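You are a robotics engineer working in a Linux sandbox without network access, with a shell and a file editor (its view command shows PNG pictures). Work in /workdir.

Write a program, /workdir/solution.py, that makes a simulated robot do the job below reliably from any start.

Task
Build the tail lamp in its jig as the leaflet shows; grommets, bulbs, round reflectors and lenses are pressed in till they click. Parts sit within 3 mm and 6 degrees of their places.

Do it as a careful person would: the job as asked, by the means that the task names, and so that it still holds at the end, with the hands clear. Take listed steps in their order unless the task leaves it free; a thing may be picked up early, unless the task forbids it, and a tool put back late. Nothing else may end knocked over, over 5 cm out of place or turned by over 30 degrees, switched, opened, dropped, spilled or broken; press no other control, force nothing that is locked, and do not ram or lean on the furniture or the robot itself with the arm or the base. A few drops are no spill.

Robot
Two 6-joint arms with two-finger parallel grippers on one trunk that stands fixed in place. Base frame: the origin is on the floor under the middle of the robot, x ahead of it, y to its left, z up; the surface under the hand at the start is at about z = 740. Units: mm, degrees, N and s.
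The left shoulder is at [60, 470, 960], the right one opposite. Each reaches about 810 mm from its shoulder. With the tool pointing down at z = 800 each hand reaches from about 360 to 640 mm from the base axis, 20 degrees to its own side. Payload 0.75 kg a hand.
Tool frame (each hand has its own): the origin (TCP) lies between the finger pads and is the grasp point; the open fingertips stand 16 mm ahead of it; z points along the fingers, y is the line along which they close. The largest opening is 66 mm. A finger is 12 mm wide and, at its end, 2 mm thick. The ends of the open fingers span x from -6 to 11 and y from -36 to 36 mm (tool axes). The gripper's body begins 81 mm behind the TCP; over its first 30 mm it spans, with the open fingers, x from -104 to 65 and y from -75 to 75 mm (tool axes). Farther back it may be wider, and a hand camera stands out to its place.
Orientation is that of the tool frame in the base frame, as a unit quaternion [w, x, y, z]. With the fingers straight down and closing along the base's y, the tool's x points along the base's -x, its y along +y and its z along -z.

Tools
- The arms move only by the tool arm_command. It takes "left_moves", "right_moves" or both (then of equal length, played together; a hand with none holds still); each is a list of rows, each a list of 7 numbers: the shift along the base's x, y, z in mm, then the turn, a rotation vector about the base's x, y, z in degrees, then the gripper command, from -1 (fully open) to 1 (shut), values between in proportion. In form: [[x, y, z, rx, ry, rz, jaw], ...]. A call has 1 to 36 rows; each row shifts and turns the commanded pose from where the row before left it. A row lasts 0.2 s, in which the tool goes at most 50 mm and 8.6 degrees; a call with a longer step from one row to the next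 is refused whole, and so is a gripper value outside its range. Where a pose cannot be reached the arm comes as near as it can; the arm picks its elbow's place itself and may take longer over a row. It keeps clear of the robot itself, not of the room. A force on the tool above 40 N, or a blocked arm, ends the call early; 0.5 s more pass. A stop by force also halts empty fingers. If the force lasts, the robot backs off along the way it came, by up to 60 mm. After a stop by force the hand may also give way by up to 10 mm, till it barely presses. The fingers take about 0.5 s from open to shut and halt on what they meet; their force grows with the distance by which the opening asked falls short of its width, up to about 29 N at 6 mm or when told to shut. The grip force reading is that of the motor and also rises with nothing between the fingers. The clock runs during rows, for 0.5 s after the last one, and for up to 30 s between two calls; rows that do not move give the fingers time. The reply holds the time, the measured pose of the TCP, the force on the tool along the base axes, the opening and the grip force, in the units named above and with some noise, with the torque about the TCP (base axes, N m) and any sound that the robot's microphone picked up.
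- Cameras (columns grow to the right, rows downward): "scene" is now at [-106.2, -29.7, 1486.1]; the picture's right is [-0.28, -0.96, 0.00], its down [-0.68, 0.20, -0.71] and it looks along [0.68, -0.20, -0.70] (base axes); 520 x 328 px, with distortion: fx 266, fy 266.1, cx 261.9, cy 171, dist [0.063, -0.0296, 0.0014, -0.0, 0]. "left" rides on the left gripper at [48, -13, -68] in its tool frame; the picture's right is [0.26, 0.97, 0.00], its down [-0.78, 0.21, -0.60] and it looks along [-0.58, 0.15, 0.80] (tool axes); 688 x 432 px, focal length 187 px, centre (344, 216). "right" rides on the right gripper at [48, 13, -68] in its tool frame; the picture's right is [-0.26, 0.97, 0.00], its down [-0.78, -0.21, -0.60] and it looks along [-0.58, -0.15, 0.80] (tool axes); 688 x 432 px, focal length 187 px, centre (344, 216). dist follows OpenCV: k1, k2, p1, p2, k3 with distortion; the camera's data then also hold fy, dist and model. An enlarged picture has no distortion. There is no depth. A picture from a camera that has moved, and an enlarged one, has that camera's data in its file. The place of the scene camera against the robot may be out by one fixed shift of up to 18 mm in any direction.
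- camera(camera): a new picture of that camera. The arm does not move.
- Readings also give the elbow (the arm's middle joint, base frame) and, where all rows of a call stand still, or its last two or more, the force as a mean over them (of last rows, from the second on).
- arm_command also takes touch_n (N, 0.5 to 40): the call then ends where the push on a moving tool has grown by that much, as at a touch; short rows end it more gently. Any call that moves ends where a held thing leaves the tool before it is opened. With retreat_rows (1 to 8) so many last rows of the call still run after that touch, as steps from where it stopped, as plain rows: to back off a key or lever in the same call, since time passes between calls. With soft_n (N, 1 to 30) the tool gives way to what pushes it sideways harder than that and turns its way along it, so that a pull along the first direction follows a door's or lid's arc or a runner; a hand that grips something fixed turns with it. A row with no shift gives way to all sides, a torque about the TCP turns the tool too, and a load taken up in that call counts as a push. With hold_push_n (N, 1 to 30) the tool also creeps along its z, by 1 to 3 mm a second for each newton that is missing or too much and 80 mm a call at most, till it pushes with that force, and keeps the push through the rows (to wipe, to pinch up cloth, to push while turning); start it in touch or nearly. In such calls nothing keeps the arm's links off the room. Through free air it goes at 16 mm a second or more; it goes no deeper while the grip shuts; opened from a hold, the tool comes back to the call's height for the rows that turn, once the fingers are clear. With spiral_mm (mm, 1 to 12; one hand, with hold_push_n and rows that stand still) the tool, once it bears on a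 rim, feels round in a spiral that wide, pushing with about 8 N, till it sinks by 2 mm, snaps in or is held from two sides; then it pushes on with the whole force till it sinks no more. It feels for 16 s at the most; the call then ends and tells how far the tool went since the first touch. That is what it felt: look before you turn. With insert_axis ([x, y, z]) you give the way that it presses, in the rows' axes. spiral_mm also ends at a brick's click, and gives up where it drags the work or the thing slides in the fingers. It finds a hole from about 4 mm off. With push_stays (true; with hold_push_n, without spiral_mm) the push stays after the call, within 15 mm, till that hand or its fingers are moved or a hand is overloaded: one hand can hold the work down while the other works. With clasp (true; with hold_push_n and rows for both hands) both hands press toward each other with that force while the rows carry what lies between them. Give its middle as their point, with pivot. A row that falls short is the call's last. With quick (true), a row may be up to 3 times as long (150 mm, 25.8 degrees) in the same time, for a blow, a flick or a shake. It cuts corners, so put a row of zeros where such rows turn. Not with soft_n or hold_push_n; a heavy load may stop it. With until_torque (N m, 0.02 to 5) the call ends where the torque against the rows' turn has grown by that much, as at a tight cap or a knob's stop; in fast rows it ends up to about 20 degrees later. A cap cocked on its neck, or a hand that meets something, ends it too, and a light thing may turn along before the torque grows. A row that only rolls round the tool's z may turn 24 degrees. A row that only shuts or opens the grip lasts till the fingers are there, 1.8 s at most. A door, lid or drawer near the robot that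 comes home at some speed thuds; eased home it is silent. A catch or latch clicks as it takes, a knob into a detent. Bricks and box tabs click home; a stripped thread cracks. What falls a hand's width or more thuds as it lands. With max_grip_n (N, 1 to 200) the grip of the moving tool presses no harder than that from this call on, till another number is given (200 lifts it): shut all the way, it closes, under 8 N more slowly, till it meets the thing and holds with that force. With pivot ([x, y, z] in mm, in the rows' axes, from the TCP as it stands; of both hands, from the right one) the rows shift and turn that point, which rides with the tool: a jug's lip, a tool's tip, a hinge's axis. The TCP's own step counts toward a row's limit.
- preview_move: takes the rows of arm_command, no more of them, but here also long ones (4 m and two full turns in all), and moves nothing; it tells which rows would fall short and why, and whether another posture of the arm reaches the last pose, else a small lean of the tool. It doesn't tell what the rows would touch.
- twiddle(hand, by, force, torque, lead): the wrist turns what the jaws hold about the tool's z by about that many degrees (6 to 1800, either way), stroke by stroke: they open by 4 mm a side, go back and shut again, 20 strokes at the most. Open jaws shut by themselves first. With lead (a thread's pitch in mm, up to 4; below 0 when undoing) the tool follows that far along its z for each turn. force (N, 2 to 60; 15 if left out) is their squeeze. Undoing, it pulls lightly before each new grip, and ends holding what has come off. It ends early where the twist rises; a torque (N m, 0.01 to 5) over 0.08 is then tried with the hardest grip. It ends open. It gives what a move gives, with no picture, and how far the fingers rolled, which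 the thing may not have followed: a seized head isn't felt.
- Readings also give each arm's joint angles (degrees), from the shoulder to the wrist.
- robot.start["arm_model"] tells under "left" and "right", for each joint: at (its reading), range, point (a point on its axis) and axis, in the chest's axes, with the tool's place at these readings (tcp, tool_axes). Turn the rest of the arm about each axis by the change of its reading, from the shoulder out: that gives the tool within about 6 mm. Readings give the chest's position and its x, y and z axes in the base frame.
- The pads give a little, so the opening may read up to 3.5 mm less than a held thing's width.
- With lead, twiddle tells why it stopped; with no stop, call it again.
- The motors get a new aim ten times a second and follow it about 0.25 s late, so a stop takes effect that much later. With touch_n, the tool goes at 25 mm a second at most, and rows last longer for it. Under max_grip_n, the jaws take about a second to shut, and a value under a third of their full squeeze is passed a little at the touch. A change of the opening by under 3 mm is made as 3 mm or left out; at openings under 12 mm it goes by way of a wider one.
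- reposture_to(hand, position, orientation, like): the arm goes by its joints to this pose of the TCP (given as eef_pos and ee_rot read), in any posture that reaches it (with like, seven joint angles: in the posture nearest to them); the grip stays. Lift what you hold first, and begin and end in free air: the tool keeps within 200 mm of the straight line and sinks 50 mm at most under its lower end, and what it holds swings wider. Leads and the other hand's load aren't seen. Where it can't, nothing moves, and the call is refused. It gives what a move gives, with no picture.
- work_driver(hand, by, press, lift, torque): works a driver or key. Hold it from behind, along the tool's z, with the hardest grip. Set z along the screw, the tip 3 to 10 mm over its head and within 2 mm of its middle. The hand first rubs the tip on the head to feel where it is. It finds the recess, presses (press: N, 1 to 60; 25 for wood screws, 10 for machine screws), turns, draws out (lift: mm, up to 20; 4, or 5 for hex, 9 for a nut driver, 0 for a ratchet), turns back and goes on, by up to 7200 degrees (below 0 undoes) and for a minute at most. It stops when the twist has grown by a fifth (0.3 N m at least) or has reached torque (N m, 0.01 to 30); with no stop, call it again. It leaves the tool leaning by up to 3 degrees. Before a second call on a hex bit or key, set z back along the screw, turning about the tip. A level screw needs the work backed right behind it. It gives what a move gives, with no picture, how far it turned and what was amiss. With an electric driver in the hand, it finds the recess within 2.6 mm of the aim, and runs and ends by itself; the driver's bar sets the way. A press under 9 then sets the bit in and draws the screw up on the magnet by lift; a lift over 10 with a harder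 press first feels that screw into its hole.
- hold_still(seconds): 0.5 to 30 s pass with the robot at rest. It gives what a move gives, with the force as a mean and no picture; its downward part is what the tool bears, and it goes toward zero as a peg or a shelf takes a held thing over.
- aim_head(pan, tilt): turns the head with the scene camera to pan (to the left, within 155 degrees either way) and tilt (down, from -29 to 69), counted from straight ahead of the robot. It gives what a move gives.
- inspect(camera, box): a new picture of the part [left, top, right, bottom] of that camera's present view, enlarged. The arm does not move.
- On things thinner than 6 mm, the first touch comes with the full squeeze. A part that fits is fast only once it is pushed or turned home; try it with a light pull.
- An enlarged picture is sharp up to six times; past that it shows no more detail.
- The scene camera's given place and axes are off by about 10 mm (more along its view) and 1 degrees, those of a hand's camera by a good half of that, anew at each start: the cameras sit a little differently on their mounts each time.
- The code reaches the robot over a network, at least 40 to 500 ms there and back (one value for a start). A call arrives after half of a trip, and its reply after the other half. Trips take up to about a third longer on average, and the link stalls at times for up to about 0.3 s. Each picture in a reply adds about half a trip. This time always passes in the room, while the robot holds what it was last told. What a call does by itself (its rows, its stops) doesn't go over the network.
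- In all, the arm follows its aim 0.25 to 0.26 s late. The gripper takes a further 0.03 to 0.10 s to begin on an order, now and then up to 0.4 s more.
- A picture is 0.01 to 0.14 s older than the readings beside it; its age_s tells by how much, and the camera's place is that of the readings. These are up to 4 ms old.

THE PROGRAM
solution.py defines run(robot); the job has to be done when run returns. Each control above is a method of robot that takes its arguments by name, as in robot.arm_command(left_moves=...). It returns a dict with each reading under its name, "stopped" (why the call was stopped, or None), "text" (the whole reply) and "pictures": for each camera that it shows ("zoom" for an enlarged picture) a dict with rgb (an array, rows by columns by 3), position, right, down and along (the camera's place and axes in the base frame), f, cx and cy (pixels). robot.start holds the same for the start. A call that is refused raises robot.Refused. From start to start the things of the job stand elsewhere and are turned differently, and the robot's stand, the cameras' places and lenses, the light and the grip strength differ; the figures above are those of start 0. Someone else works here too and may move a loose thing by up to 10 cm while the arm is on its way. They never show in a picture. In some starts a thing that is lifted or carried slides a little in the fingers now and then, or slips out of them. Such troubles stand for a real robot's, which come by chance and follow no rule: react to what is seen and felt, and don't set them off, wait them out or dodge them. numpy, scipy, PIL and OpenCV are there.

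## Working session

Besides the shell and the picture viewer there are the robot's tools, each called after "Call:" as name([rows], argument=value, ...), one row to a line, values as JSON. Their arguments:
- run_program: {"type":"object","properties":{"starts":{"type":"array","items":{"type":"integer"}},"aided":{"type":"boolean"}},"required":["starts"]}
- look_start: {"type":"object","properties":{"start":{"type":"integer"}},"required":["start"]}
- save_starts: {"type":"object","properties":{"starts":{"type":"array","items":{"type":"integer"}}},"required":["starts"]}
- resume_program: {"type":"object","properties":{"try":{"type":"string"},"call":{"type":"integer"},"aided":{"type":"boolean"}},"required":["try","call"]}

Start 0 reads:
clock: 0.0
left_eef_pos: [284.3, -39.5, 950.0]
left_ee_rot: [-0.005, 0.004, 1.0, 0.01]
left_ft_force: [0.4, -0.6, 0.2]
left_moment: [0.0, 0.01, 0.03]
left_opening: 66.0
left_gripper_force: 0.2
left_joint angles: [66.2, 48.3, 0.0, 35.1, 0.1, 98.0, 65.8]
left_elbow: [165.9, 229.0, 1115.1]
right_eef_pos: [336.1, -453.5, 997.5]
right_ee_rot: [-0.009, -0.002, 1.0, -0.001]
right_ft_force: [0.4, -0.3, 0.5]
right_moment: [-0.03, 0.04, 0.02]
right_opening: 66.0
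right_gripper_force: 0.1
right_joint angles: [3.5, -13.5, 0.0, 116.7, -0.1, 77.8, 3.3]
right_elbow: [48.0, -471.0, 1265.7]
chest position: [0.0, 0.1, 960.0]
chest axes: [[1.0, 0.0, 0.0], [0.0, 1.0, 0.0], [0.0, 0.0, 1.0]]
head pan, tilt: [-16.4, 44.8]
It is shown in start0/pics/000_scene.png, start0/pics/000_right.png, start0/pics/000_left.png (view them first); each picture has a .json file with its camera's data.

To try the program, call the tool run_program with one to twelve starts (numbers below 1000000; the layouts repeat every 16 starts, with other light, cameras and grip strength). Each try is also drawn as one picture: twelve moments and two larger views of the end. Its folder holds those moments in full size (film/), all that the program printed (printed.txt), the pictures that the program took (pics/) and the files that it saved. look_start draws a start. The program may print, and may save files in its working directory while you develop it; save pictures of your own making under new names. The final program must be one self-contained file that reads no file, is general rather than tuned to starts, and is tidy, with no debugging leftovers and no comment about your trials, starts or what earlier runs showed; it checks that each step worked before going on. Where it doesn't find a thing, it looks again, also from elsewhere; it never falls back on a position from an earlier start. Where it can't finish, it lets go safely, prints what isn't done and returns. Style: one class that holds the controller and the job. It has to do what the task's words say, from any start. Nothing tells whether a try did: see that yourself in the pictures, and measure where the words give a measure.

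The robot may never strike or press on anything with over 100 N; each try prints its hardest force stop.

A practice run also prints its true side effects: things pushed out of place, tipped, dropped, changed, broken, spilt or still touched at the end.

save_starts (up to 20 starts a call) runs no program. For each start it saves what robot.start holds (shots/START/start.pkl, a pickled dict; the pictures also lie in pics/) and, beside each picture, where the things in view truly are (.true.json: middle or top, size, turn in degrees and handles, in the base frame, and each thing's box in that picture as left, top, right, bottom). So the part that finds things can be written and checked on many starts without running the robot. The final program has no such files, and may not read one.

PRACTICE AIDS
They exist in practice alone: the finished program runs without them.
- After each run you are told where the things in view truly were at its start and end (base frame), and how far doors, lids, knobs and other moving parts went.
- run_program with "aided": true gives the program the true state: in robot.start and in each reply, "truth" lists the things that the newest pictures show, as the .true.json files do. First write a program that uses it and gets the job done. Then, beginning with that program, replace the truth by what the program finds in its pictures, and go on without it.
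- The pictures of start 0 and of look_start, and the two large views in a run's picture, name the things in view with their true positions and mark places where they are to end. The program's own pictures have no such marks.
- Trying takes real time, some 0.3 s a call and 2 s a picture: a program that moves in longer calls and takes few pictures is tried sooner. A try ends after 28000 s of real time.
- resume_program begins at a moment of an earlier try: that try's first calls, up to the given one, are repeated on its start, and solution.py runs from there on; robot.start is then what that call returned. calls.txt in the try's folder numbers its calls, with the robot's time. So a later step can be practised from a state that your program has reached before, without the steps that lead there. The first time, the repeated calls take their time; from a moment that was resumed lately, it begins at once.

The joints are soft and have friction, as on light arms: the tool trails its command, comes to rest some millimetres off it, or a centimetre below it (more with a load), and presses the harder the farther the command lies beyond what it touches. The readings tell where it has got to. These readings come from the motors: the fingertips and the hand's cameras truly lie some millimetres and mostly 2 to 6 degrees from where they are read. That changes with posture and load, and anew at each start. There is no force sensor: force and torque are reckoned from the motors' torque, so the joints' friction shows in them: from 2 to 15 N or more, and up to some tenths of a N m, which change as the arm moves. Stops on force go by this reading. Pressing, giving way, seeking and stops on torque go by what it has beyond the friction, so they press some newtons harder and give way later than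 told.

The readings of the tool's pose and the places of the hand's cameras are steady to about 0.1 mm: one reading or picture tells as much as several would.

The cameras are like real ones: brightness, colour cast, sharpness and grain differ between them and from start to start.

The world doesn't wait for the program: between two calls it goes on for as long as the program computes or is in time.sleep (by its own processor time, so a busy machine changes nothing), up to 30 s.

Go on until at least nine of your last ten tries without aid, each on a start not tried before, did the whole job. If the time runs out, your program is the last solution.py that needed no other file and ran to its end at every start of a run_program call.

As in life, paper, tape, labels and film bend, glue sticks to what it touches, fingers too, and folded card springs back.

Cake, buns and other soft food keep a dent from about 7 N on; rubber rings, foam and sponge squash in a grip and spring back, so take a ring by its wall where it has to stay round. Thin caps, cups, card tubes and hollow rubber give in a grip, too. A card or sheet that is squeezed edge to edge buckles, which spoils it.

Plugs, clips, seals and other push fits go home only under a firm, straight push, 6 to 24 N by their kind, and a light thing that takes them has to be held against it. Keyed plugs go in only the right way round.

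```bash
cd /workdir; ls -laR . | head -50; cat start0/pics/*.json; nproc; python3 -c "import cv2, scipy, numpy; print(cv2.__version__, scipy.__version__, numpy.__version__)"; pip list 2>/dev/null
```

```text
.:
total 16
drwxr-xr-x  4 agent agent 4096 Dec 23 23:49 .
drwxr-xr-x 22 root  root  4096 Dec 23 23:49 ..
drwxr-xr-x  2 agent agent 4096 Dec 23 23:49 pics
drwxr-xr-x  3 agent agent 4096 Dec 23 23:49 start0

./pics:
total 8
drwxr-xr-x 2 agent agent 4096 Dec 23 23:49 .
drwxr-xr-x 4 agent agent 4096 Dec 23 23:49 ..

./start0:
total 12
drwxr-xr-x 3 agent agent 4096 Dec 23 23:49 .
drwxr-xr-x 4 agent agent 4096 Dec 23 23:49 ..
drwxr-xr-x 2 agent agent 4096 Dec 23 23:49 pics

./start0/pics:
total 1104
drwxr-xr-x 2 agent agent   4096 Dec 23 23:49 .
drwxr-xr-x 3 agent agent   4096 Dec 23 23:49 ..
-rw-r--r-- 1 agent agent    196 Jan  1  1970 000_left.json
-rw-r--r-- 1 agent agent 480523 Jan  1  1970 000_left.png
-rw-r--r-- 1 agent agent    199 Jan  1  1970 000_right.json
-rw-r--r-- 1 agent agent 383083 Jan  1  1970 000_right.png
-rw-r--r-- 1 agent agent    273 Jan  1  1970 000_scene.json
-rw-r--r-- 1 agent agent 237873 Jan  1  1970 000_scene.png
{"position": [237.2, -53.0, 1017.3], "right": [-0.2497, 0.9681, 0.0222], "down": [0.7832, 0.1884, 0.5925], "along": [0.5694, 0.1653, -0.8052], "f": 187.1, "cx": 344.0, "cy": 216.0, "age_s": 0.016}{"position": [290.1, -440.2, 1064.7], "right": [0.2527, 0.9675, -0.0079], "down": [0.7865, -0.2006, 0.5842], "along": [0.5636, -0.1538, -0.8116], "f": 187.1, "cx": 344.0, "cy": 216.0, "age_s": 0.032}{"position": [-106.2, -29.7, 1486.1], "right": [-0.2821, -0.9594, 0.0], "down": [-0.6755, 0.1986, -0.7101], "along": [0.6813, -0.2003, -0.7041], "f": 266.0, "cx": 261.9, "cy": 171.0, "fy": 266.1, "dist": [0.063, -0.0296, 0.0014, -0.0, 0], "model":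 "radial", "age_s": 0.044}2
4.12.0 1.16.1 2.3.5
```

View /workdir/start0/pics/000_scene.png

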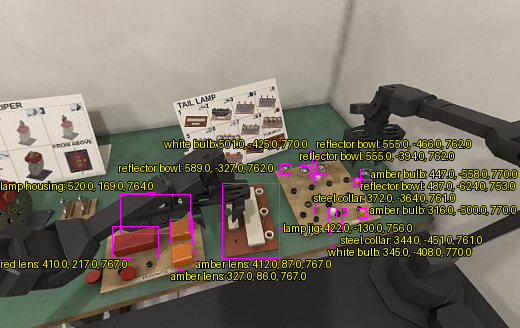

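View /workdir/start0/pics/000_right.png

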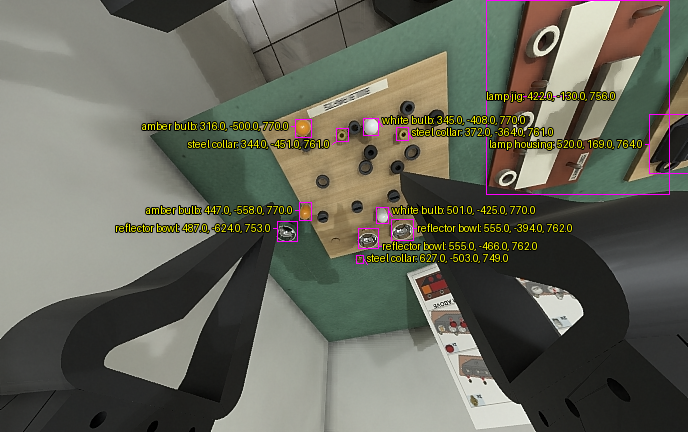

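View /workdir/start0/pics/000_left.png

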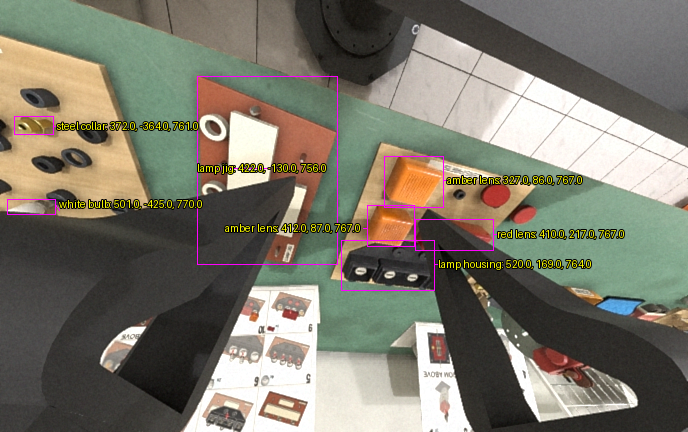

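Call:
save_starts(starts=[0,1,2,3,4,5,6,7,8,9,10,11,12,13,14,15])

```text
shots/0: start.pkl, pics/000_scene.true.json, pics/000_right.true.json, pics/000_left.true.json
shots/1: start.pkl, pics/000_scene.true.json, pics/000_right.true.json, pics/000_left.true.json
shots/2: start.pkl, pics/000_scene.true.json, pics/000_right.true.json, pics/000_left.true.json
shots/3: start.pkl, pics/000_scene.true.json, pics/000_right.true.json, pics/000_left.true.json
shots/4: start.pkl, pics/000_scene.true.json, pics/000_right.true.json, pics/000_left.true.json
shots/5: start.pkl, pics/000_scene.true.json, pics/000_right.true.json, pics/000_left.true.json
shots/6: start.pkl, pics/000_scene.true.json, pics/000_right.true.json, pics/000_left.true.json
shots/7: start.pkl, pics/000_scene.true.json, pics/000_right.true.json, pics/000_left.true.json
shots/8: start.pkl, pics/000_scene.true.json, pics/000_right.true.json, pics/000_left.true.json
shots/9: start.pkl, pics/000_scene.true.json, pics/000_right.true.json, pics/000_left.true.json
shots/10: start.pkl, pics/000_scene.true.json, pics/000_right.true.json, pics/000_left.true.json
shots/11: start.pkl, pics/000_scene.true.json, pics/000_right.true.json, pics/000_left.true.json
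shots/12: start.pkl, pics/000_scene.true.json, pics/000_right.true.json, pics/000_left.true.json
shots/13: start.pkl, pics/000_scene.true.json, pics/000_right.true.json, pics/000_left.true.json
shots/14: start.pkl, pics/000_scene.true.json, pics/000_right.true.json, pics/000_left.true.json
shots/15: start.pkl, pics/000_scene.true.json, pics/000_right.true.json, pics/000_left.true.json
```

Call:
look_start(start=1)

```text
clock: 0.0
left_eef_pos: [287.8, 26.2, 1035.8]
left_ee_rot: [-0.005, 0.002, 1.0, 0.011]
left_ft_force: [-0.6, 1.1, -0.2]
left_moment: [0.01, 0.0, 0.01]
left_opening: 66.0
left_gripper_force: 0.1
left_joint angles: [62.8, 31.7, 0.0, 48.4, 0.0, 101.3, 62.6]
left_elbow: [155.1, 284.9, 1183.9]
right_eef_pos: [371.1, -314.0, 1051.8]
right_ee_rot: [-0.01, -0.002, 1.0, -0.005]
right_ft_force: [-0.4, -0.1, 0.2]
right_moment: [-0.01, 0.0, 0.01]
right_opening: 66.0
right_gripper_force: 0.0
right_joint angles: [26.6, -1.3, 0.0, 93.2, 0.0, 89.4, 26.4]
right_elbow: [107.0, -446.1, 1260.9]
chest position: [-0.1, 0.0, 960.2]
chest axes: [[1.0, 0.0, 0.0], [0.0, 1.0, 0.0], [0.0, 0.0, 1.0]]
head pan, tilt: [7.1, 49.8]
pictures: runs/002_start1/pics/000_scene.png, runs/002_start1/pics/000_right.png, runs/002_start1/pics/000_left.png
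```

```bash
cd /workdir; mkdir -p v; python3 -c "
import pickle, numpy as np
from PIL import Image
ims=[pickle.load(open(f'shots/{i}/start.pkl','rb'))['pictures']['scene']['rgb'] for i in range(16)]
print([i.shape for i in ims])
for k in range(2):
  rows=[np.hstack(ims[k*9+r*3:k*9+r*3+3]) for r in range(3 if k==0 else 2)]
  Image.fromarray(np.vstack(rows)).save(f'v/scenes{k}.png')
"
```

```text
[(328, 520, 3), (328, 520, 3), (328, 520, 3), (328, 520, 3), (328, 520, 3), (328, 520, 3), (328, 520, 3), (328, 520, 3), (328, 520, 3), (328, 520, 3), (328, 520, 3), (328, 520, 3), (328, 520, 3), (328, 520, 3), (328, 520, 3), (328, 520, 3)]
```

View /workdir/v/scenes0.png

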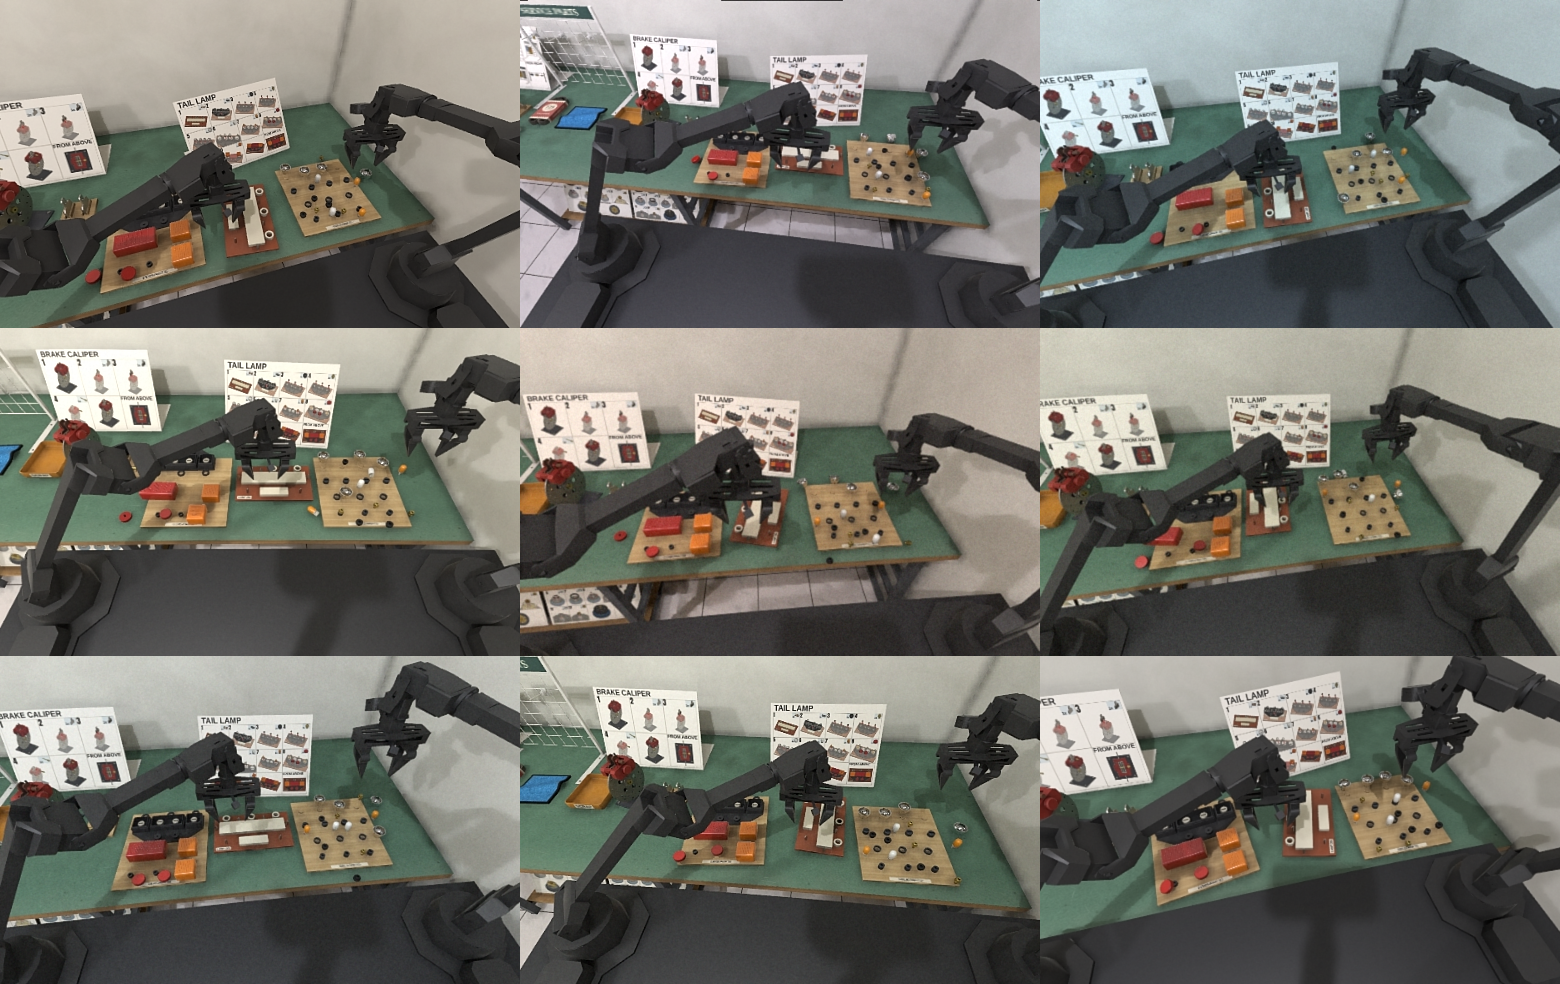

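```bash
cd /workdir; cat > solution.py <<'EOF'
import numpy as np, pickle, time
from PIL import Image
def run(robot):
    s=robot.start
    print([t for t in s.get('truth',[])] if not isinstance(s.get('truth'),dict) else s['truth'])
    l=np.array(s['left_eef_pos']); r=np.array(s['right_eef_pos'])
    dl=(np.array([300,480,1020])-l)/14; dr=(np.array([200,-740,1020])-r)/14
    a=robot.arm_command(left_moves=[[*dl,0,0,0,-1]]*14,right_moves=[[*dr,0,0,0,-1]]*14)
    print(a['text']); print(a.keys(), a['pictures'].keys())
    a=robot.aim_head(pan=-10,tilt=42)
    print(a['text']); print(a.keys(), a['pictures'].keys())
    a=robot.camera(camera='scene')
    print(a['text']); print(a.keys(), a['pictures'].keys())
    for t in a['truth']: print(t)
    a=robot.inspect(camera='scene',box=[190,90,350,220])
    print(a['text']); print({k:(v if k!='rgb' else v.shape) for k,v in a['pictures']['zoom'].items()})
EOF
```

```text
(no output)
```

Call:
run_program(starts=[0], aided=true)

```text
start 0: the program ran to its end; ended at 5 s after 4 calls; force stops 1, the hardest at 47 N; side effects: none; picture: runs/003_start0/film.png
truly, at the start (base frame, mm): lamp jig middle [422.0, -130.0, 756.0], turned 174.0 degrees; lamp housing middle [520.0, 169.0, 764.0], turned -89.0 degrees; reflector bowl middle [589.0, -327.0, 762.0], turned 82.0 degrees; reflector bowl middle [555.0, -394.0, 762.0], turned -90.0 degrees; reflector bowl middle [555.0, -466.0, 762.0], turned -90.0 degrees; reflector bowl middle [487.0, -624.0, 753.0], turned -118.0 degrees; steel collar middle [372.0, -364.0, 761.0], turned 92.0 degrees; steel collar middle [344.0, -451.0, 761.0], turned 167.0 degrees; steel collar middle [627.0, -503.0, 749.0], turned 110.0 degrees; amber bulb middle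 [316.0, -500.0, 770.0], turned -118.0 degrees; white bulb middle [501.0, -425.0, 770.0], turned -114.0 degrees; white bulb middle [345.0, -408.0, 770.0], turned 80.0 degrees; amber bulb middle [447.0, -558.0, 770.0], turned -76.0 degrees; amber lens middle [412.0, 87.0, 767.0], turned -89.0 degrees; red lens middle [410.0, 217.0, 767.0], turned -89.0 degrees; amber lens middle [327.0, 86.0, 767.0], turned -89.0 degrees
truly, at the end (base frame, mm): lamp jig middle [422.0, -130.0, 756.0], turned 174.0 degrees; lamp housing middle [520.0, 169.0, 764.0], turned -89.0 degrees; reflector bowl middle [589.0, -327.0, 762.0], turned 82.0 degrees; reflector bowl middle [555.0, -394.0, 762.0], turned -90.0 degrees; reflector bowl middle [555.0, -466.0, 762.0], turned -90.0 degrees; reflector bowl middle [487.0, -624.0, 753.0], turned -118.0 degrees; steel collar middle [372.0, -364.0, 761.0], turned 92.0 degrees; steel collar middle [344.0, -451.0, 761.0], turned 167.0 degrees; steel collar middle [627.0, -503.0, 749.0], turned 110.0 degrees; amber bulb middle [316.0, -500.0, 770.0], turned -118.0 degrees; white bulb middle [501.0, -425.0, 770.0], turned -114.0 degrees; white bulb middle [345.0, -408.0, 770.0], turned 80.0 degrees; amber bulb middle [447.0, -558.0, 770.0], turned -76.0 degrees; amber lens middle [412.0, 87.0, 767.0], turned -89.0 degrees; red lens middle [410.0, 217.0, 767.0], turned -89.0 degrees; amber lens middle [327.0, 86.0, 767.0], turned -89.0 degrees
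62.0, 32.0], 'yaw': 174.0, 'tilt': 0, 'foot_top_z': [740.0, 772.0]}
{'name': 'lamp housing', 'centre': [520.0, 169.0, 764.0], 'size': [248.0, 144.0, 30.0], 'yaw': -89.0, 'tilt': 0, 'foot_top_z': [749.0, 779.0]}
{'name': 'reflector bowl', 'centre': [589.0, -327.0, 762.0], 'size': [42.0, 42.0, 26.0], 'yaw': 82.0, 'tilt': 0, 'foot_top_z': [749.0, 775.0]}
{'name': 'reflector bowl', 'centre': [555.0, -394.0, 762.0], 'size': [42.0, 42.0, 26.0], 'yaw': -90.0, 'tilt': 0, 'foot_top_z': [749.0, 775.0]}
{'name': 'reflector bowl', 'centre': [555.0, -466.0, 762.0], 'size': [42.0, 42.0, 26.0], 'yaw': -90.0, 'tilt': 0, 'foot_top_z': [749.0, 775.0]}
{'name': 'reflector bowl', 'centre': [487.0, -624.0, 753.0], 'size': [42.0, 42.0, 26.0], 'yaw': -118.0, 'tilt': 0, 'foot_top_z': [740.0, 766.0]}
{'name': 'steel collar', 'centre': [372.0, -364.0, 761.0], 'size': [18.0, 18.0, 24.0], 'yaw': 92.0, 'tilt': 0, 'foot_top_z': [749.0, 773.0]}
{'name': 'steel collar', 'centre': [344.0, -451.0, 761.0], 'size': [18.0, 18.0, 24.0], 'yaw': 167.0, 'tilt': 0, 'foot_top_z': [749.0, 773.0]}
{'name': 'steel collar', 'centre': [627.0, -503.0, 749.0], 'size': [18.0, 18.0, 24.0], 'yaw': 110.0, 'tilt': 107, 'foot_top_z': [735.0, 763.0]}
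{'name': 'amber bulb', 'centre': [316.0, -500.0, 770.0], 'size': [20.0, 20.0, 42.0], 'yaw': -118.0, 'tilt': 0, 'foot_top_z': [749.0, 791.0]}
{'name': 'white bulb', 'centre': [501.0, -425.0, 770.0], 'size': [20.0, 20.0, 42.0], 'yaw': -114.0, 'tilt': 0, 'foot_top_z': [749.0, 791.0]}
{'name': 'white bulb', 'centre': [345.0, -408.0, 770.0], 'size': [20.0, 20.0, 42.0], 'yaw': 80.0, 'tilt': 0, 'foot_top_z': [749.0, 791.0]}
{'name': 'amber bulb', 'centre': [447.0, -558.0, 770.0], 'size': [20.0, 20.0, 42.0], 'yaw': -76.0, 'tilt': 0, 'foot_top_z': [749.0, 791.0]}
{'name': 'amber lens', 'centre': [412.0, 87.0, 767.0], 'size': [58.0, 56.0, 36.0], 'yaw': -89.0, 'tilt': 0, 'foot_top_z': [749.0, 785.0]}
{'name': 'red lens', 'centre': [410.0, 217.0, 767.0], 'size': [116.0, 56.0, 36.0], 'yaw': -89.0, 'tilt': 0, 'foot_top_z': [749.0, 785.0]}
{'name': 'amber lens', 'centre': [327.0, 86.0, 767.0], 'size': [58.0, 56.0, 36.0], 'yaw': -89.0, 'tilt': 0, 'foot_top_z': [749.0, 785.0]}
2.53 times; it has an f, cx and cy of its own
{'position': array([-100.6,  -18.6, 1491.2]), 'right': array([-1.750e-01, -9.846e-01,  3.000e-04]), 'down': array([-0.659 ,  0.1169, -0.743 ]), 'along': array([ 0.7315, -0.1302, -0.6693]), 'f': 672.4, 'cx': 239.7, 'cy': 203.8, 'age_s': 0.032, 'rgb': (327, 520, 3)}
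```

```bash
cd /workdir; cut -c1-600 runs/003_start0/printed.txt | grep -v "^{'name" | head -70; ls runs/003_start0 runs/003_start0/*/; cat runs/003_start0/calls.txt | cut -c1-300
```

```text
[{'name': 'lamp jig', 'centre': [422.0, -130.0, 756.0], 'size': [276.0, 162.0, 32.0], 'yaw': 174.0, 'tilt': 0, 'foot_top_z': [740.0, 772.0]}, {'name': 'lamp housing', 'centre': [520.0, 169.0, 764.0], 'size': [248.0, 144.0, 30.0], 'yaw': -89.0, 'tilt': 0, 'foot_top_z': [749.0, 779.0]}, {'name': 'reflector bowl', 'centre': [589.0, -327.0, 762.0], 'size': [42.0, 42.0, 26.0], 'yaw': 82.0, 'tilt': 0, 'foot_top_z': [749.0, 775.0]}, {'name': 'reflector bowl', 'centre': [555.0, -394.0, 762.0], 'size': [42.0, 42.0, 26.0], 'yaw': -90.0, 'tilt': 0, 'foot_top_z': [749.0, 775.0]}, {'name': 'reflector bowl'
clock: 3.3
left_eef_pos: [296.8, 390.7, 1017.4]
left_ee_rot: [-0.005, 0.012, 1.0, 0.001]
left_ft_force: [-1.7, -0.5, 0.1]
left_moment: [0.12, 0.0, -0.03]
left_opening: 66.0
left_gripper_force: 0.1
left_joint angles: [18.4, -19.6, 0.0, 118.3, 0.1, 82.0, 17.0]
left_elbow: [17.9, 484.0, 1263.1]
right_eef_pos: [228.3, -669.2, 1016.4]
right_ee_rot: [-0.005, -0.02, 0.999, 0.027]
right_ft_force: [-2.2, 5.1, 3.0]
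right_moment: [-0.72, -0.38, -0.21]
right_opening: 66.0
right_gripper_force: 0.0
right_joint angles: [-50.9, -16.0, 0.0, 115.4, 1.4, 83.5, -53.4]
right_elbow: [43.9, -449.8, 1264.9]
left joints allow a turn about the tool's z of: [190.0, -150.0]
right joints allow a turn about the tool's z of: [220.0, -120.0]
chest position: [-0.1, 0.3, 960.0]
chest axes: [[1.0, 0.0, 0.0002], [0.0, 1.0, -0.0002], [-0.0002, 0.0002, 1.0]]
head pan, tilt: [-16.4, 44.8]
stops so far: 1, the hardest at 47 N
stopped in row 14 (right hand): the force on the tool passed its limit at 47 N (the readings are from after the stop); the commanded pose is now the measured one
dict_keys(['stopped', 'text', 'clock', 'left_eef_pos', 'left_ee_rot', 'left_ft_force', 'left_moment', 'left_opening', 'left_gripper_force', 'left_joint angles', 'left_elbow', 'right_eef_pos', 'right_ee_rot', 'right_ft_force', 'right_moment', 'right_opening', 'right_gripper_force', 'right_joint angles', 'right_elbow', "left joints allow a turn about the tool's z of", "right joints allow a turn about the tool's z of", 'chest position', 'chest axes', 'head pan, tilt', 'stops so far', 'stopped in row 14 (right hand)', 'truth', 'pictures']) dict_keys([])
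clock: 4.6
left_eef_pos: [297.1, 390.3, 1016.9]
left_ee_rot: [-0.006, 0.011, 1.0, 0.001]
left_ft_force: [-2.3, 0.4, -0.3]
left_moment: [-0.03, 0.03, -0.04]
left_opening: 66.0
left_gripper_force: 0.0
left_joint angles: [18.5, -19.5, 0.0, 118.3, 0.1, 81.9, 17.2]
left_elbow: [17.9, 484.0, 1263.1]
right_eef_pos: [228.3, -669.4, 1016.2]
right_ee_rot: [-0.006, -0.02, 0.999, 0.026]
right_ft_force: [-2.2, 4.0, 2.6]
right_moment: [-0.71, -0.22, -0.17]
right_opening: 66.0
right_gripper_force: 0.1
right_joint angles: [-50.9, -16.0, 0.0, 115.4, 1.3, 83.3, -53.4]
right_elbow: [43.9, -449.8, 1264.9]
chest position: [-0.1, 0.3, 960.0]
chest axes: [[1.0, 0.0, 0.0001], [0.0, 1.0, -0.0003], [-0.0001, 0.0003, 1.0]]
head pan, tilt: [-10.1, 42.0]
stops so far: 1, the hardest at 47 N
dict_keys(['stopped', 'text', 'clock', 'left_eef_pos', 'left_ee_rot', 'left_ft_force', 'left_moment', 'left_opening', 'left_gripper_force', 'left_joint angles', 'left_elbow', 'right_eef_pos', 'right_ee_rot', 'right_ft_force', 'right_moment', 'right_opening', 'right_gripper_force', 'right_joint angles', 'right_elbow', 'chest position', 'chest axes', 'head pan, tilt', 'stops so far', 'truth', 'pictures']) dict_keys([])
taken
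dict_keys(['stopped', 'text', 'taken', 'truth', 'pictures']) dict_keys(['scene'])
2.53 times; it has an f, cx and cy of its own
{'position': array([-100.6,  -18.6, 1491.2]), 'right': array([-1.750e-01, -9.846e-01,  3.000e-04]), 'down': array([-0.659 ,  0.1169, -0.743 ]), 'along': array([ 0.7315, -0.1302, -0.6693]), 'f': 672.4, 'cx': 239.7, 'cy': 203.8, 'age_s': 0.032, 'rgb': (327, 520, 3)}
runs/003_start0:
calls.txt
film
film.png
pics
printed.txt
solution.py

runs/003_start0/film/:
00_0s.png
01_0s.png
02_0s.png
03_5s.png
04_5s.png
05_5s.png
06_5s.png
07_5s.png
08_5s.png
09_5s.png
10_5s.png
11_5s.png

runs/003_start0/pics/:
000_left.json
000_left.png
000_right.json
000_right.png
000_scene.json
000_scene.png
003_scene.json
003_scene.png
004_zoom.json
004_zoom.png
1 3.3 s arm_command
2 4.6 s aim_head
3 4.8 s camera
4 5.1 s inspect
```

View /workdir/runs/003_start0/film.png

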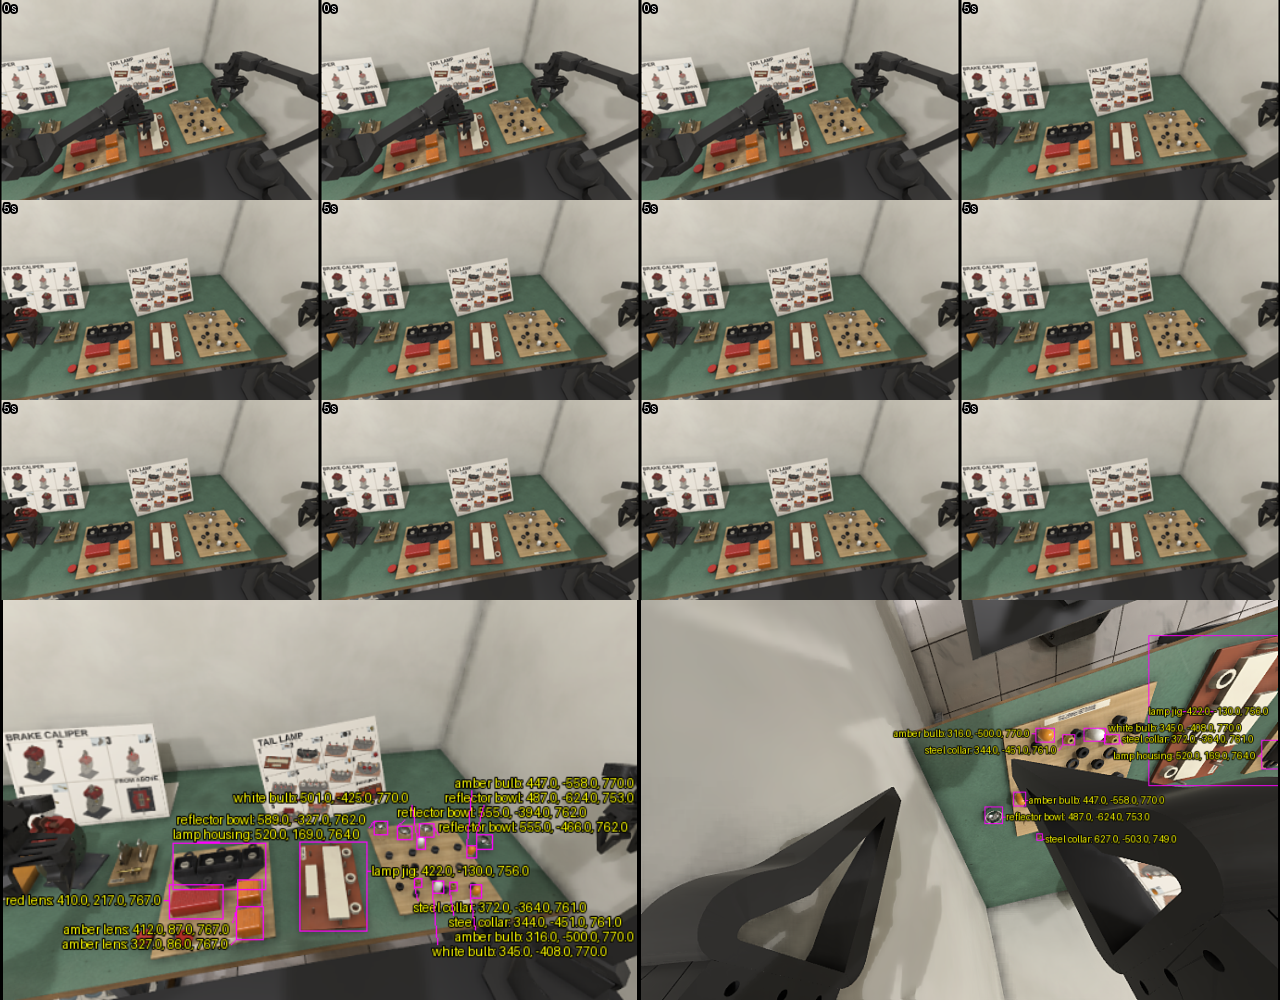

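```bash
cd /workdir; cat > solution.py <<'EOF'
import numpy as np, pickle, time
from PIL import Image
def proj(p,X):
    d=np.array(X)-p['position']
    return np.array([p['cx']+p['f']*(d@p['right'])/(d@p['along']),p['cy']+p['f']*(d@p['down'])/(d@p['along'])])
def run(robot):
    s=robot.start
    l=np.array(s['left_eef_pos']); r=np.array(s['right_eef_pos'])
    dl=(np.array([300,450,1020])-l)/14; dr=(np.array([260,-560,1060])-r)/14
    a=robot.arm_command(left_moves=[[*dl,0,0,0,-1]]*14,right_moves=[[*dr,0,0,0,-1]]*14)
    a=robot.aim_head(pan=-10,tilt=42)
    a=robot.camera(camera='scene')
    robot.inspect(camera='scene',box=[185,92,335,190])
    for y in (92,125,150):
        for x in (203,258):
            robot.inspect(camera='scene',box=[x,y,x+64,y+40])
    robot.inspect(camera='scene',box=[120,190,240,285])
    robot.inspect(camera='scene',box=[220,190,330,275])
    robot.inspect(camera='scene',box=[295,175,430,265])
EOF
```

```text
(no output)
```

Call:
run_program(starts=[0])

```text
start 0: the program ran to its end; ended at 8 s after 13 calls; force stops 0; side effects: none; picture: runs/004_start0/film.png
truly, at the start (base frame, mm): lamp jig middle [422.0, -130.0, 756.0], turned 174.0 degrees; lamp housing middle [520.0, 169.0, 764.0], turned -89.0 degrees; reflector bowl middle [589.0, -327.0, 762.0], turned 82.0 degrees; reflector bowl middle [555.0, -394.0, 762.0], turned -90.0 degrees; reflector bowl middle [555.0, -466.0, 762.0], turned -90.0 degrees; reflector bowl middle [487.0, -624.0, 753.0], turned -118.0 degrees; steel collar middle [372.0, -364.0, 761.0], turned 92.0 degrees; steel collar middle [344.0, -451.0, 761.0], turned 167.0 degrees; steel collar middle [627.0, -503.0, 749.0], turned 110.0 degrees; amber bulb middle [316.0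, -500.0, 770.0], turned -118.0 degrees; white bulb middle [501.0, -425.0, 770.0], turned -114.0 degrees; white bulb middle [345.0, -408.0, 770.0], turned 80.0 degrees; amber bulb middle [447.0, -558.0, 770.0], turned -76.0 degrees; amber lens middle [412.0, 87.0, 767.0], turned -89.0 degrees; red lens middle [410.0, 217.0, 767.0], turned -89.0 degrees; amber lens middle [327.0, 86.0, 767.0], turned -89.0 degrees
truly, at the end (base frame, mm): lamp jig middle [422.0, -130.0, 756.0], turned 174.0 degrees; lamp housing middle [520.0, 169.0, 764.0], turned -89.0 degrees; reflector bowl middle [589.0, -327.0, 762.0], turned 82.0 degrees; reflector bowl middle [555.0, -394.0, 762.0], turned -90.0 degrees; reflector bowl middle [555.0, -466.0, 762.0], turned -90.0 degrees; reflector bowl middle [487.0, -624.0, 753.0], turned -118.0 degrees; steel collar middle [372.0, -364.0, 761.0], turned 92.0 degrees; steel collar middle [344.0, -451.0, 761.0], turned 167.0 degrees; steel collar middle [627.0, -503.0, 749.0], turned 110.0 degrees; amber bulb middle [316.0, -500.0, 770.0], turned -118.0 degrees; white bulb middle [501.0, -425.0, 770.0], turned -114.0 degrees; white bulb middle [345.0, -408.0, 770.0], turned 80.0 degrees; amber bulb middle [447.0, -558.0, 770.0], turned -76.0 degrees; amber lens middle [412.0, 87.0, 767.0], turned -89.0 degrees; red lens middle [410.0, 217.0, 767.0], turned -89.0 degrees; amber lens middle [327.0, 86.0, 767.0], turned -89.0 degrees
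```

```bash
cd /workdir; cat > mont.py <<'EOF'
#!/usr/bin/env python3
# usage: mont.py out cols scale files...
import sys, numpy as np, cv2, os
out,cols,sc=sys.argv[1],int(sys.argv[2]),float(sys.argv[3])
fs=sys.argv[4:]
ims=[cv2.resize(cv2.imread(f),None,fx=sc,fy=sc,interpolation=cv2.INTER_AREA if sc<1 else cv2.INTER_CUBIC) for f in fs]
h=max(i.shape[0] for i in ims); w=max(i.shape[1] for i in ims)
rows=(len(ims)+cols-1)//cols
M=np.zeros((rows*h,cols*w,3),np.uint8)
for k,i in enumerate(ims):
    cv2.putText(i,os.path.basename(fs[k])[:-4][:22],(2,11),0,0.4,(0,255,255),1)
    M[k//cols*h:k//cols*h+i.shape[0],k%cols*w:k%cols*w+i.shape[1]]=i
cv2.imwrite(out,M); print(M.shape)
EOF
chmod +x mont.py; ./mont.py v/a.png 2 1.3 runs/004_start0/pics/0{05,06,07,08,09,10}_zoom.png;  ./mont.py v/b.png 2 1.3 runs/004_start0/pics/0{04,11,12,13}_zoom.png
```

```text
(1275, 1352, 3)
(850, 1352, 3)
```

View /workdir/v/a.png

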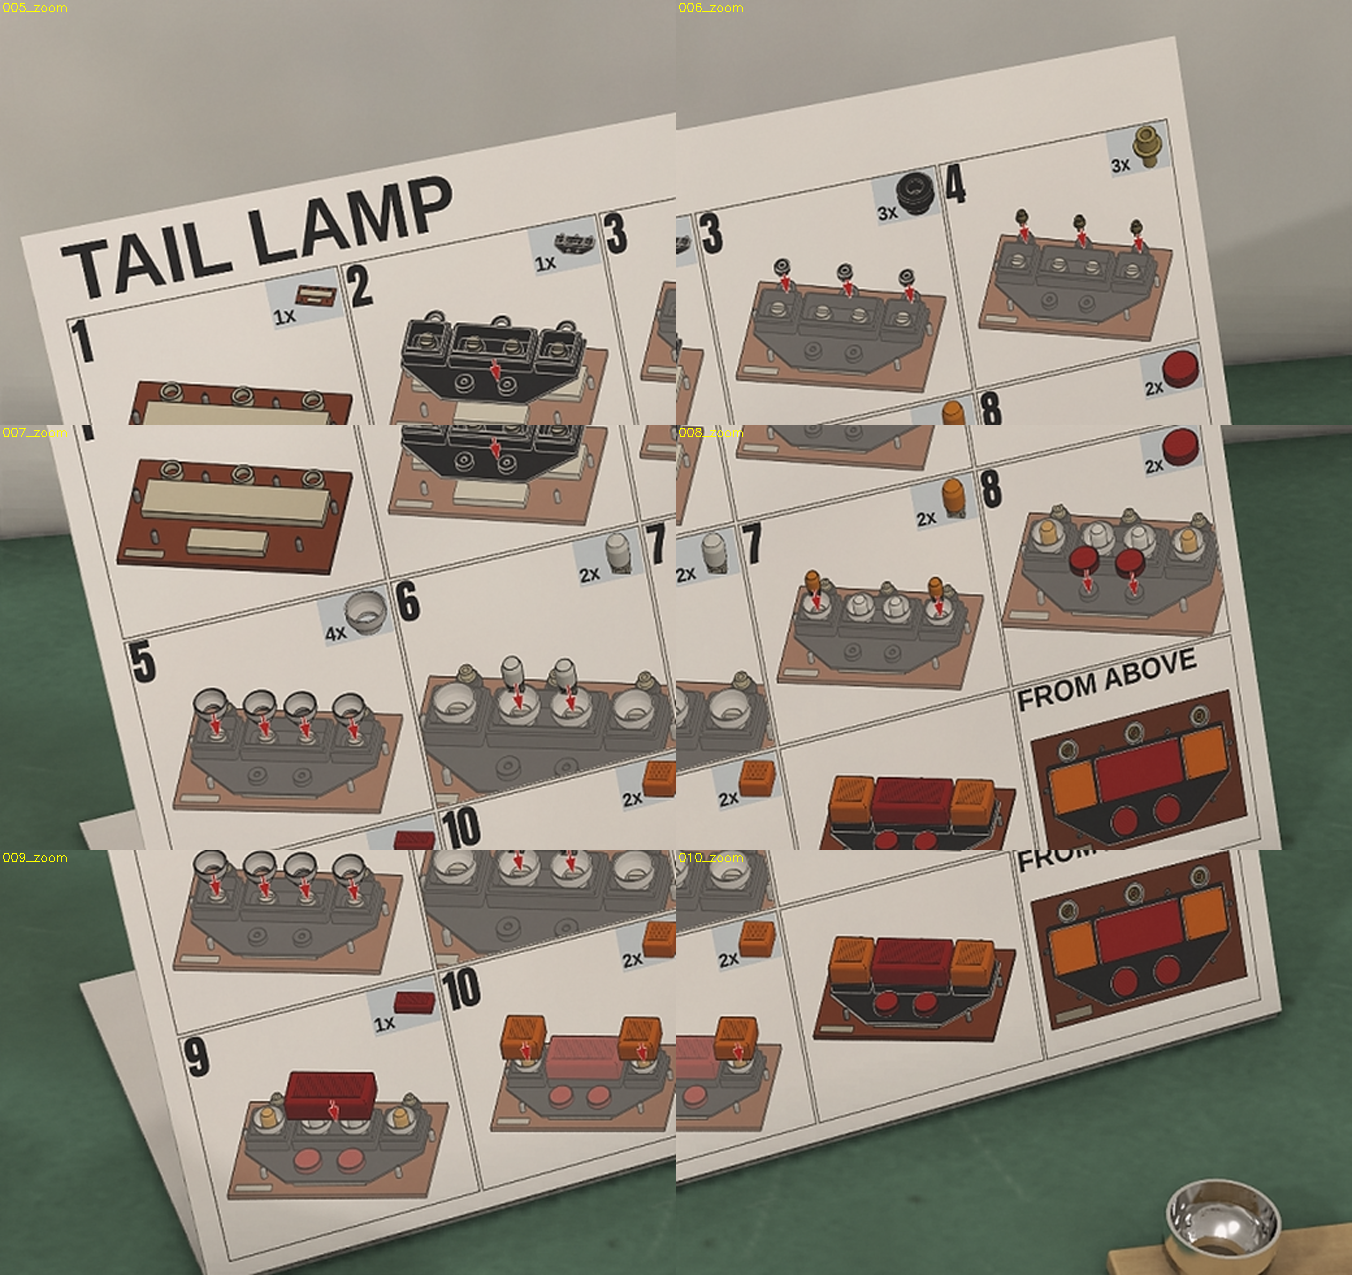

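View /workdir/v/b.png

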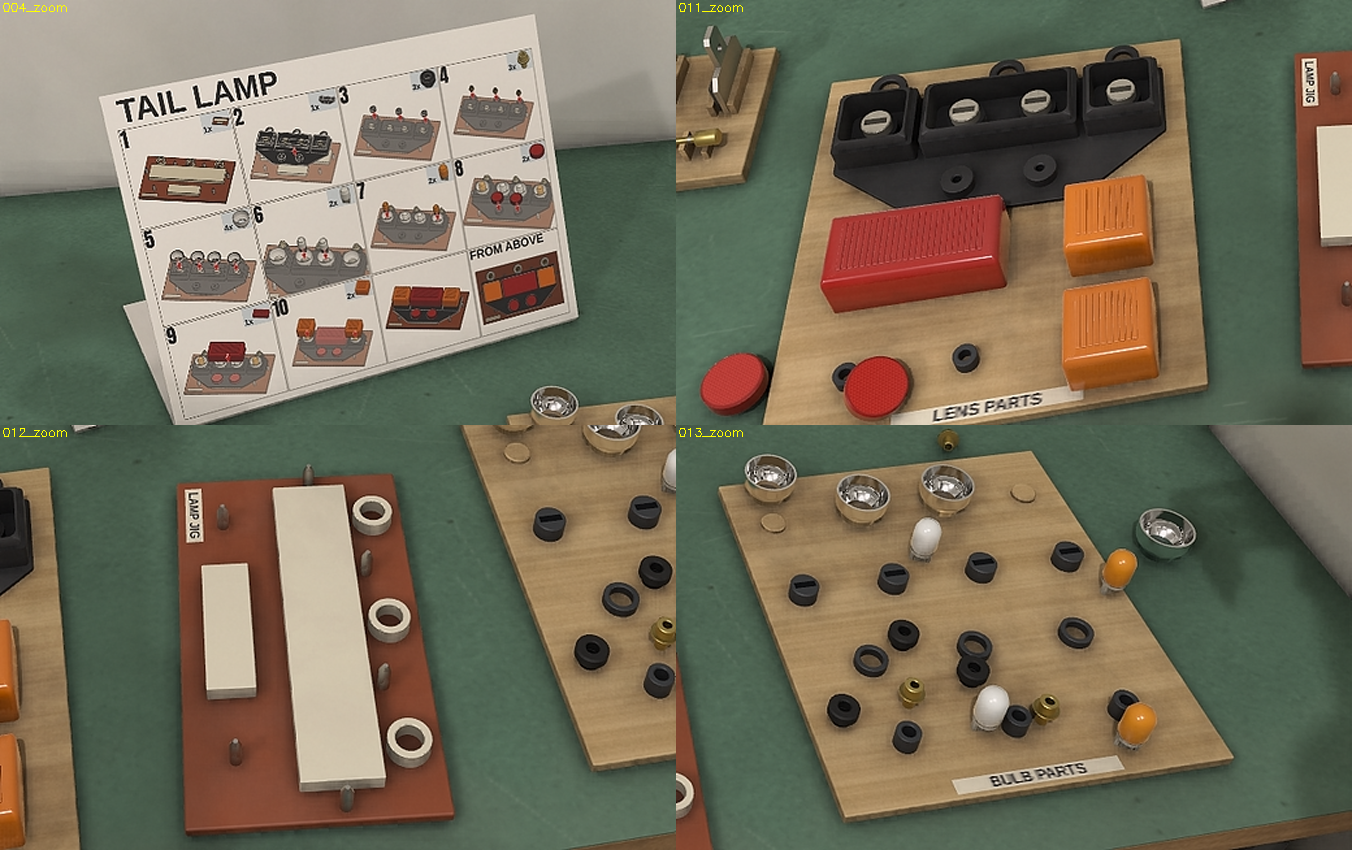

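```bash
cd /workdir; python3 -c "
import json,pickle
for i in range(16):
    T={}
    for c in ('scene','left','right'):
        for t in json.load(open(f'shots/{i}/pics/000_{c}.true.json'))['things']:
            T[(t['name'],tuple(t['centre']))]=t
    s=pickle.load(open(f'shots/{i}/start.pkl','rb'))
    ab={'lamp jig':'JIG','lamp housing':'H','reflector bowl':'bo','steel collar':'co','amber bulb':'ab','white bulb':'wb','amber lens':'al','red lens':'rl'}
    print(i,len(T),' '.join('%s(%d,%d,%d%s%s)'%(ab.get(t['name'],t['name']),*t['centre'],' y%d'%t['yaw'] if t['name'] in('lamp jig','lamp housing') else '',' T%d'%t['tilt'] if t.get('tilt') else '') for t in T.values()))
"
```

```text
0 16 JIG(422,-130,756 y174) H(520,169,764 y-89) bo(589,-327,762) bo(555,-394,762) bo(555,-466,762) bo(487,-624,753) co(372,-364,761) co(344,-451,761) co(627,-503,749 T107) ab(316,-500,770) wb(501,-425,770) wb(345,-408,770) ab(447,-558,770) al(412,87,767) rl(410,217,767) al(327,86,767)
1 16 JIG(580,-30,756 y-90) H(628,277,764 y-88) bo(512,-459,762) bo(720,-263,757 T21) bo(728,-379,758 T66) bo(650,-489,753) co(433,-276,761) co(548,-268,761) co(456,-464,761) ab(421,-446,770) wb(619,-273,770) wb(497,-294,770) ab(633,-435,770) al(521,193,767) rl(517,323,767) al(436,190,767)
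2 16 JIG(420,-86,756 y-4) H(585,200,764 y-86) bo(330,-282,762) bo(526,-407,762) bo(628,-510,753) bo(512,-535,762) co(380,-448,761) co(423,-434,761) co(384,-557,761) ab(360,-517,770) wb(451,-356,770) wb(512,-473,770) ab(504,-606,761) al(418,90,767) rl(442,222,767) al(333,90,767)
3 16 JIG(480,-30,756 y-90) H(581,319,764 y91) bo(592,-224,762) bo(418,-278,762) bo(597,-363,762) bo(555,-438,762) co(342,-250,762) co(367,-370,761) co(340,-479,752) ab(354,-161,750 T90) wb(515,-392,759 T90) wb(452,-335,770) ab(527,-505,761) al(418,190,767) rl(430,374,767) al(331,227,767)
4 16 JIG(571,-12,756 y-14) H(633,269,764 y-89) bo(706,-182,757 T22) bo(720,-313,757 T21) bo(655,-366,762) bo(654,-530,753) co(401,-296,761) co(438,-304,761) co(400,-488,749 T107) ab(494,-203,770) wb(522,-300,770) wb(407,-379,770) ab(550,-446,770) al(524,187,767) rl(522,317,767) al(439,186,767)
5 16 JIG(511,30,756 y179) H(528,270,764 y-90) bo(591,-212,762) bo(532,-325,762) bo(623,-284,753) bo(474,-494,758 T66) co(465,-292,761) co(302,-286,761) co(408,-459,761) ab(514,-202,770) wb(632,-316,750 T90) wb(460,-377,770) ab(526,-512,761) al(418,190,767) rl(405,388,767) al(333,190,767)
6 16 JIG(480,-30,756 y-90) H(528,270,764 y-90) bo(415,-464,762) bo(592,-300,762) bo(555,-366,762) bo(571,-517,753) co(507,-347,761) co(341,-384,761) co(595,-464,761) ab(446,-219,770) wb(452,-323,770) wb(446,-366,770) ab(496,-483,761) al(418,190,767) rl(418,320,767) al(333,190,767)
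7 16 JIG(515,-67,756 y175) H(540,277,764 y-86) bo(551,-214,762) bo(553,-286,762) bo(587,-360,762) bo(511,-530,753) co(425,-363,761) co(514,-368,761) co(306,-456,761) ab(383,-203,770) wb(486,-313,770) wb(373,-281,770) ab(443,-498,761) al(436,190,767) rl(427,320,767) al(351,184,767)
8 16 JIG(428,-162,756 y-13) H(489,192,764 y-81) bo(536,-318,762) bo(538,-404,762) bo(540,-472,762) bo(505,-538,762) co(457,-357,761) co(260,-429,761) co(261,-337,761) ab(382,-308,770) wb(349,-407,770) wb(430,-466,772) ab(467,-594,761) al(393,96,767) rl(373,225,767) al(309,83,767)
9 16 JIG(500,-48,756 y-1) H(574,243,764 y-97) bo(555,-272,762) bo(529,-342,762) bo(604,-401,762) bo(536,-502,762) co(368,-423,761) co(309,-353,761) co(290,-523,752) ab(307,-296,759 T90) wb(612,-336,761) wb(349,-329,770) ab(494,-563,761) al(441,138,767) rl(439,268,767) al(356,138,767)
10 16 JIG(437,-50,756 y-1) H(564,281,764 y-97) bo(550,-210,762) bo(553,-282,762) bo(555,-354,762) bo(549,-485,758 T66) co(374,-268,761) co(337,-445,761) ab(439,-427,770) wb(612,-282,761) wb(488,-318,770) ab(494,-502,750 T90) al(403,216,767) rl(408,322,767) al(316,272,767) round reflector(340,368,758 T25)
11 16 JIG(544,-31,756 y171) H(672,287,764 y101) bo(463,-164,758 T66) bo(724,-292,753) bo(655,-366,762) bo(555,-502,753) co(467,-271,761) co(417,-306,761) co(387,-420,752) ab(523,-230,770) wb(634,-283,770) wb(611,-362,770) ab(652,-514,761) al(515,193,767) rl(510,323,767) al(430,190,767)
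12 16 JIG(453,-97,756 y-168) H(602,269,764 y-8) bo(555,-272,762) bo(628,-342,758 T66) bo(622,-413,753) bo(579,-483,762) co(436,-342,761) co(369,-336,761) co(282,-491,747 T71) ab(369,-438,770) wb(537,-366,770) wb(312,-366,770) ab(501,-518,770) al(418,149,767) rl(434,278,767) al(334,159,767)
13 16 JIG(525,-84,756 y177) H(587,254,764 y-92) bo(555,-222,762) bo(555,-294,762) bo(555,-366,762) bo(555,-533,753) co(311,-367,761) co(385,-480,752) ab(369,-207,759 T90) wb(392,-353,770) wb(445,-347,770) ab(498,-448,770) al(418,190,767) rl(418,320,767) al(333,190,767) round reflector(332,461,749 T180)
14 16 JIG(490,-106,756 y13) H(596,168,764 y-91) bo(605,-322,762) bo(605,-394,762) bo(582,-474,762) bo(623,-625,753) co(503,-438,761) co(454,-384,761) co(338,-379,752) ab(443,-297,770) wb(664,-434,761) wb(500,-351,770) ab(555,-615,761) al(484,90,767) rl(453,264,767) al(399,92,767)
15 16 JIG(507,-111,756 y8) H(548,227,764 y-87) bo(319,-443,762) bo(532,-360,762) bo(622,-426,753) bo(458,-557,753) co(471,-391,761) co(387,-328,761) co(617,-483,747 T71) ab(333,-283,770) wb(583,-343,770) wb(547,-450,759 T90) ab(509,-470,759 T90) al(430,137,767) rl(435,270,767) al(358,136,767)
```

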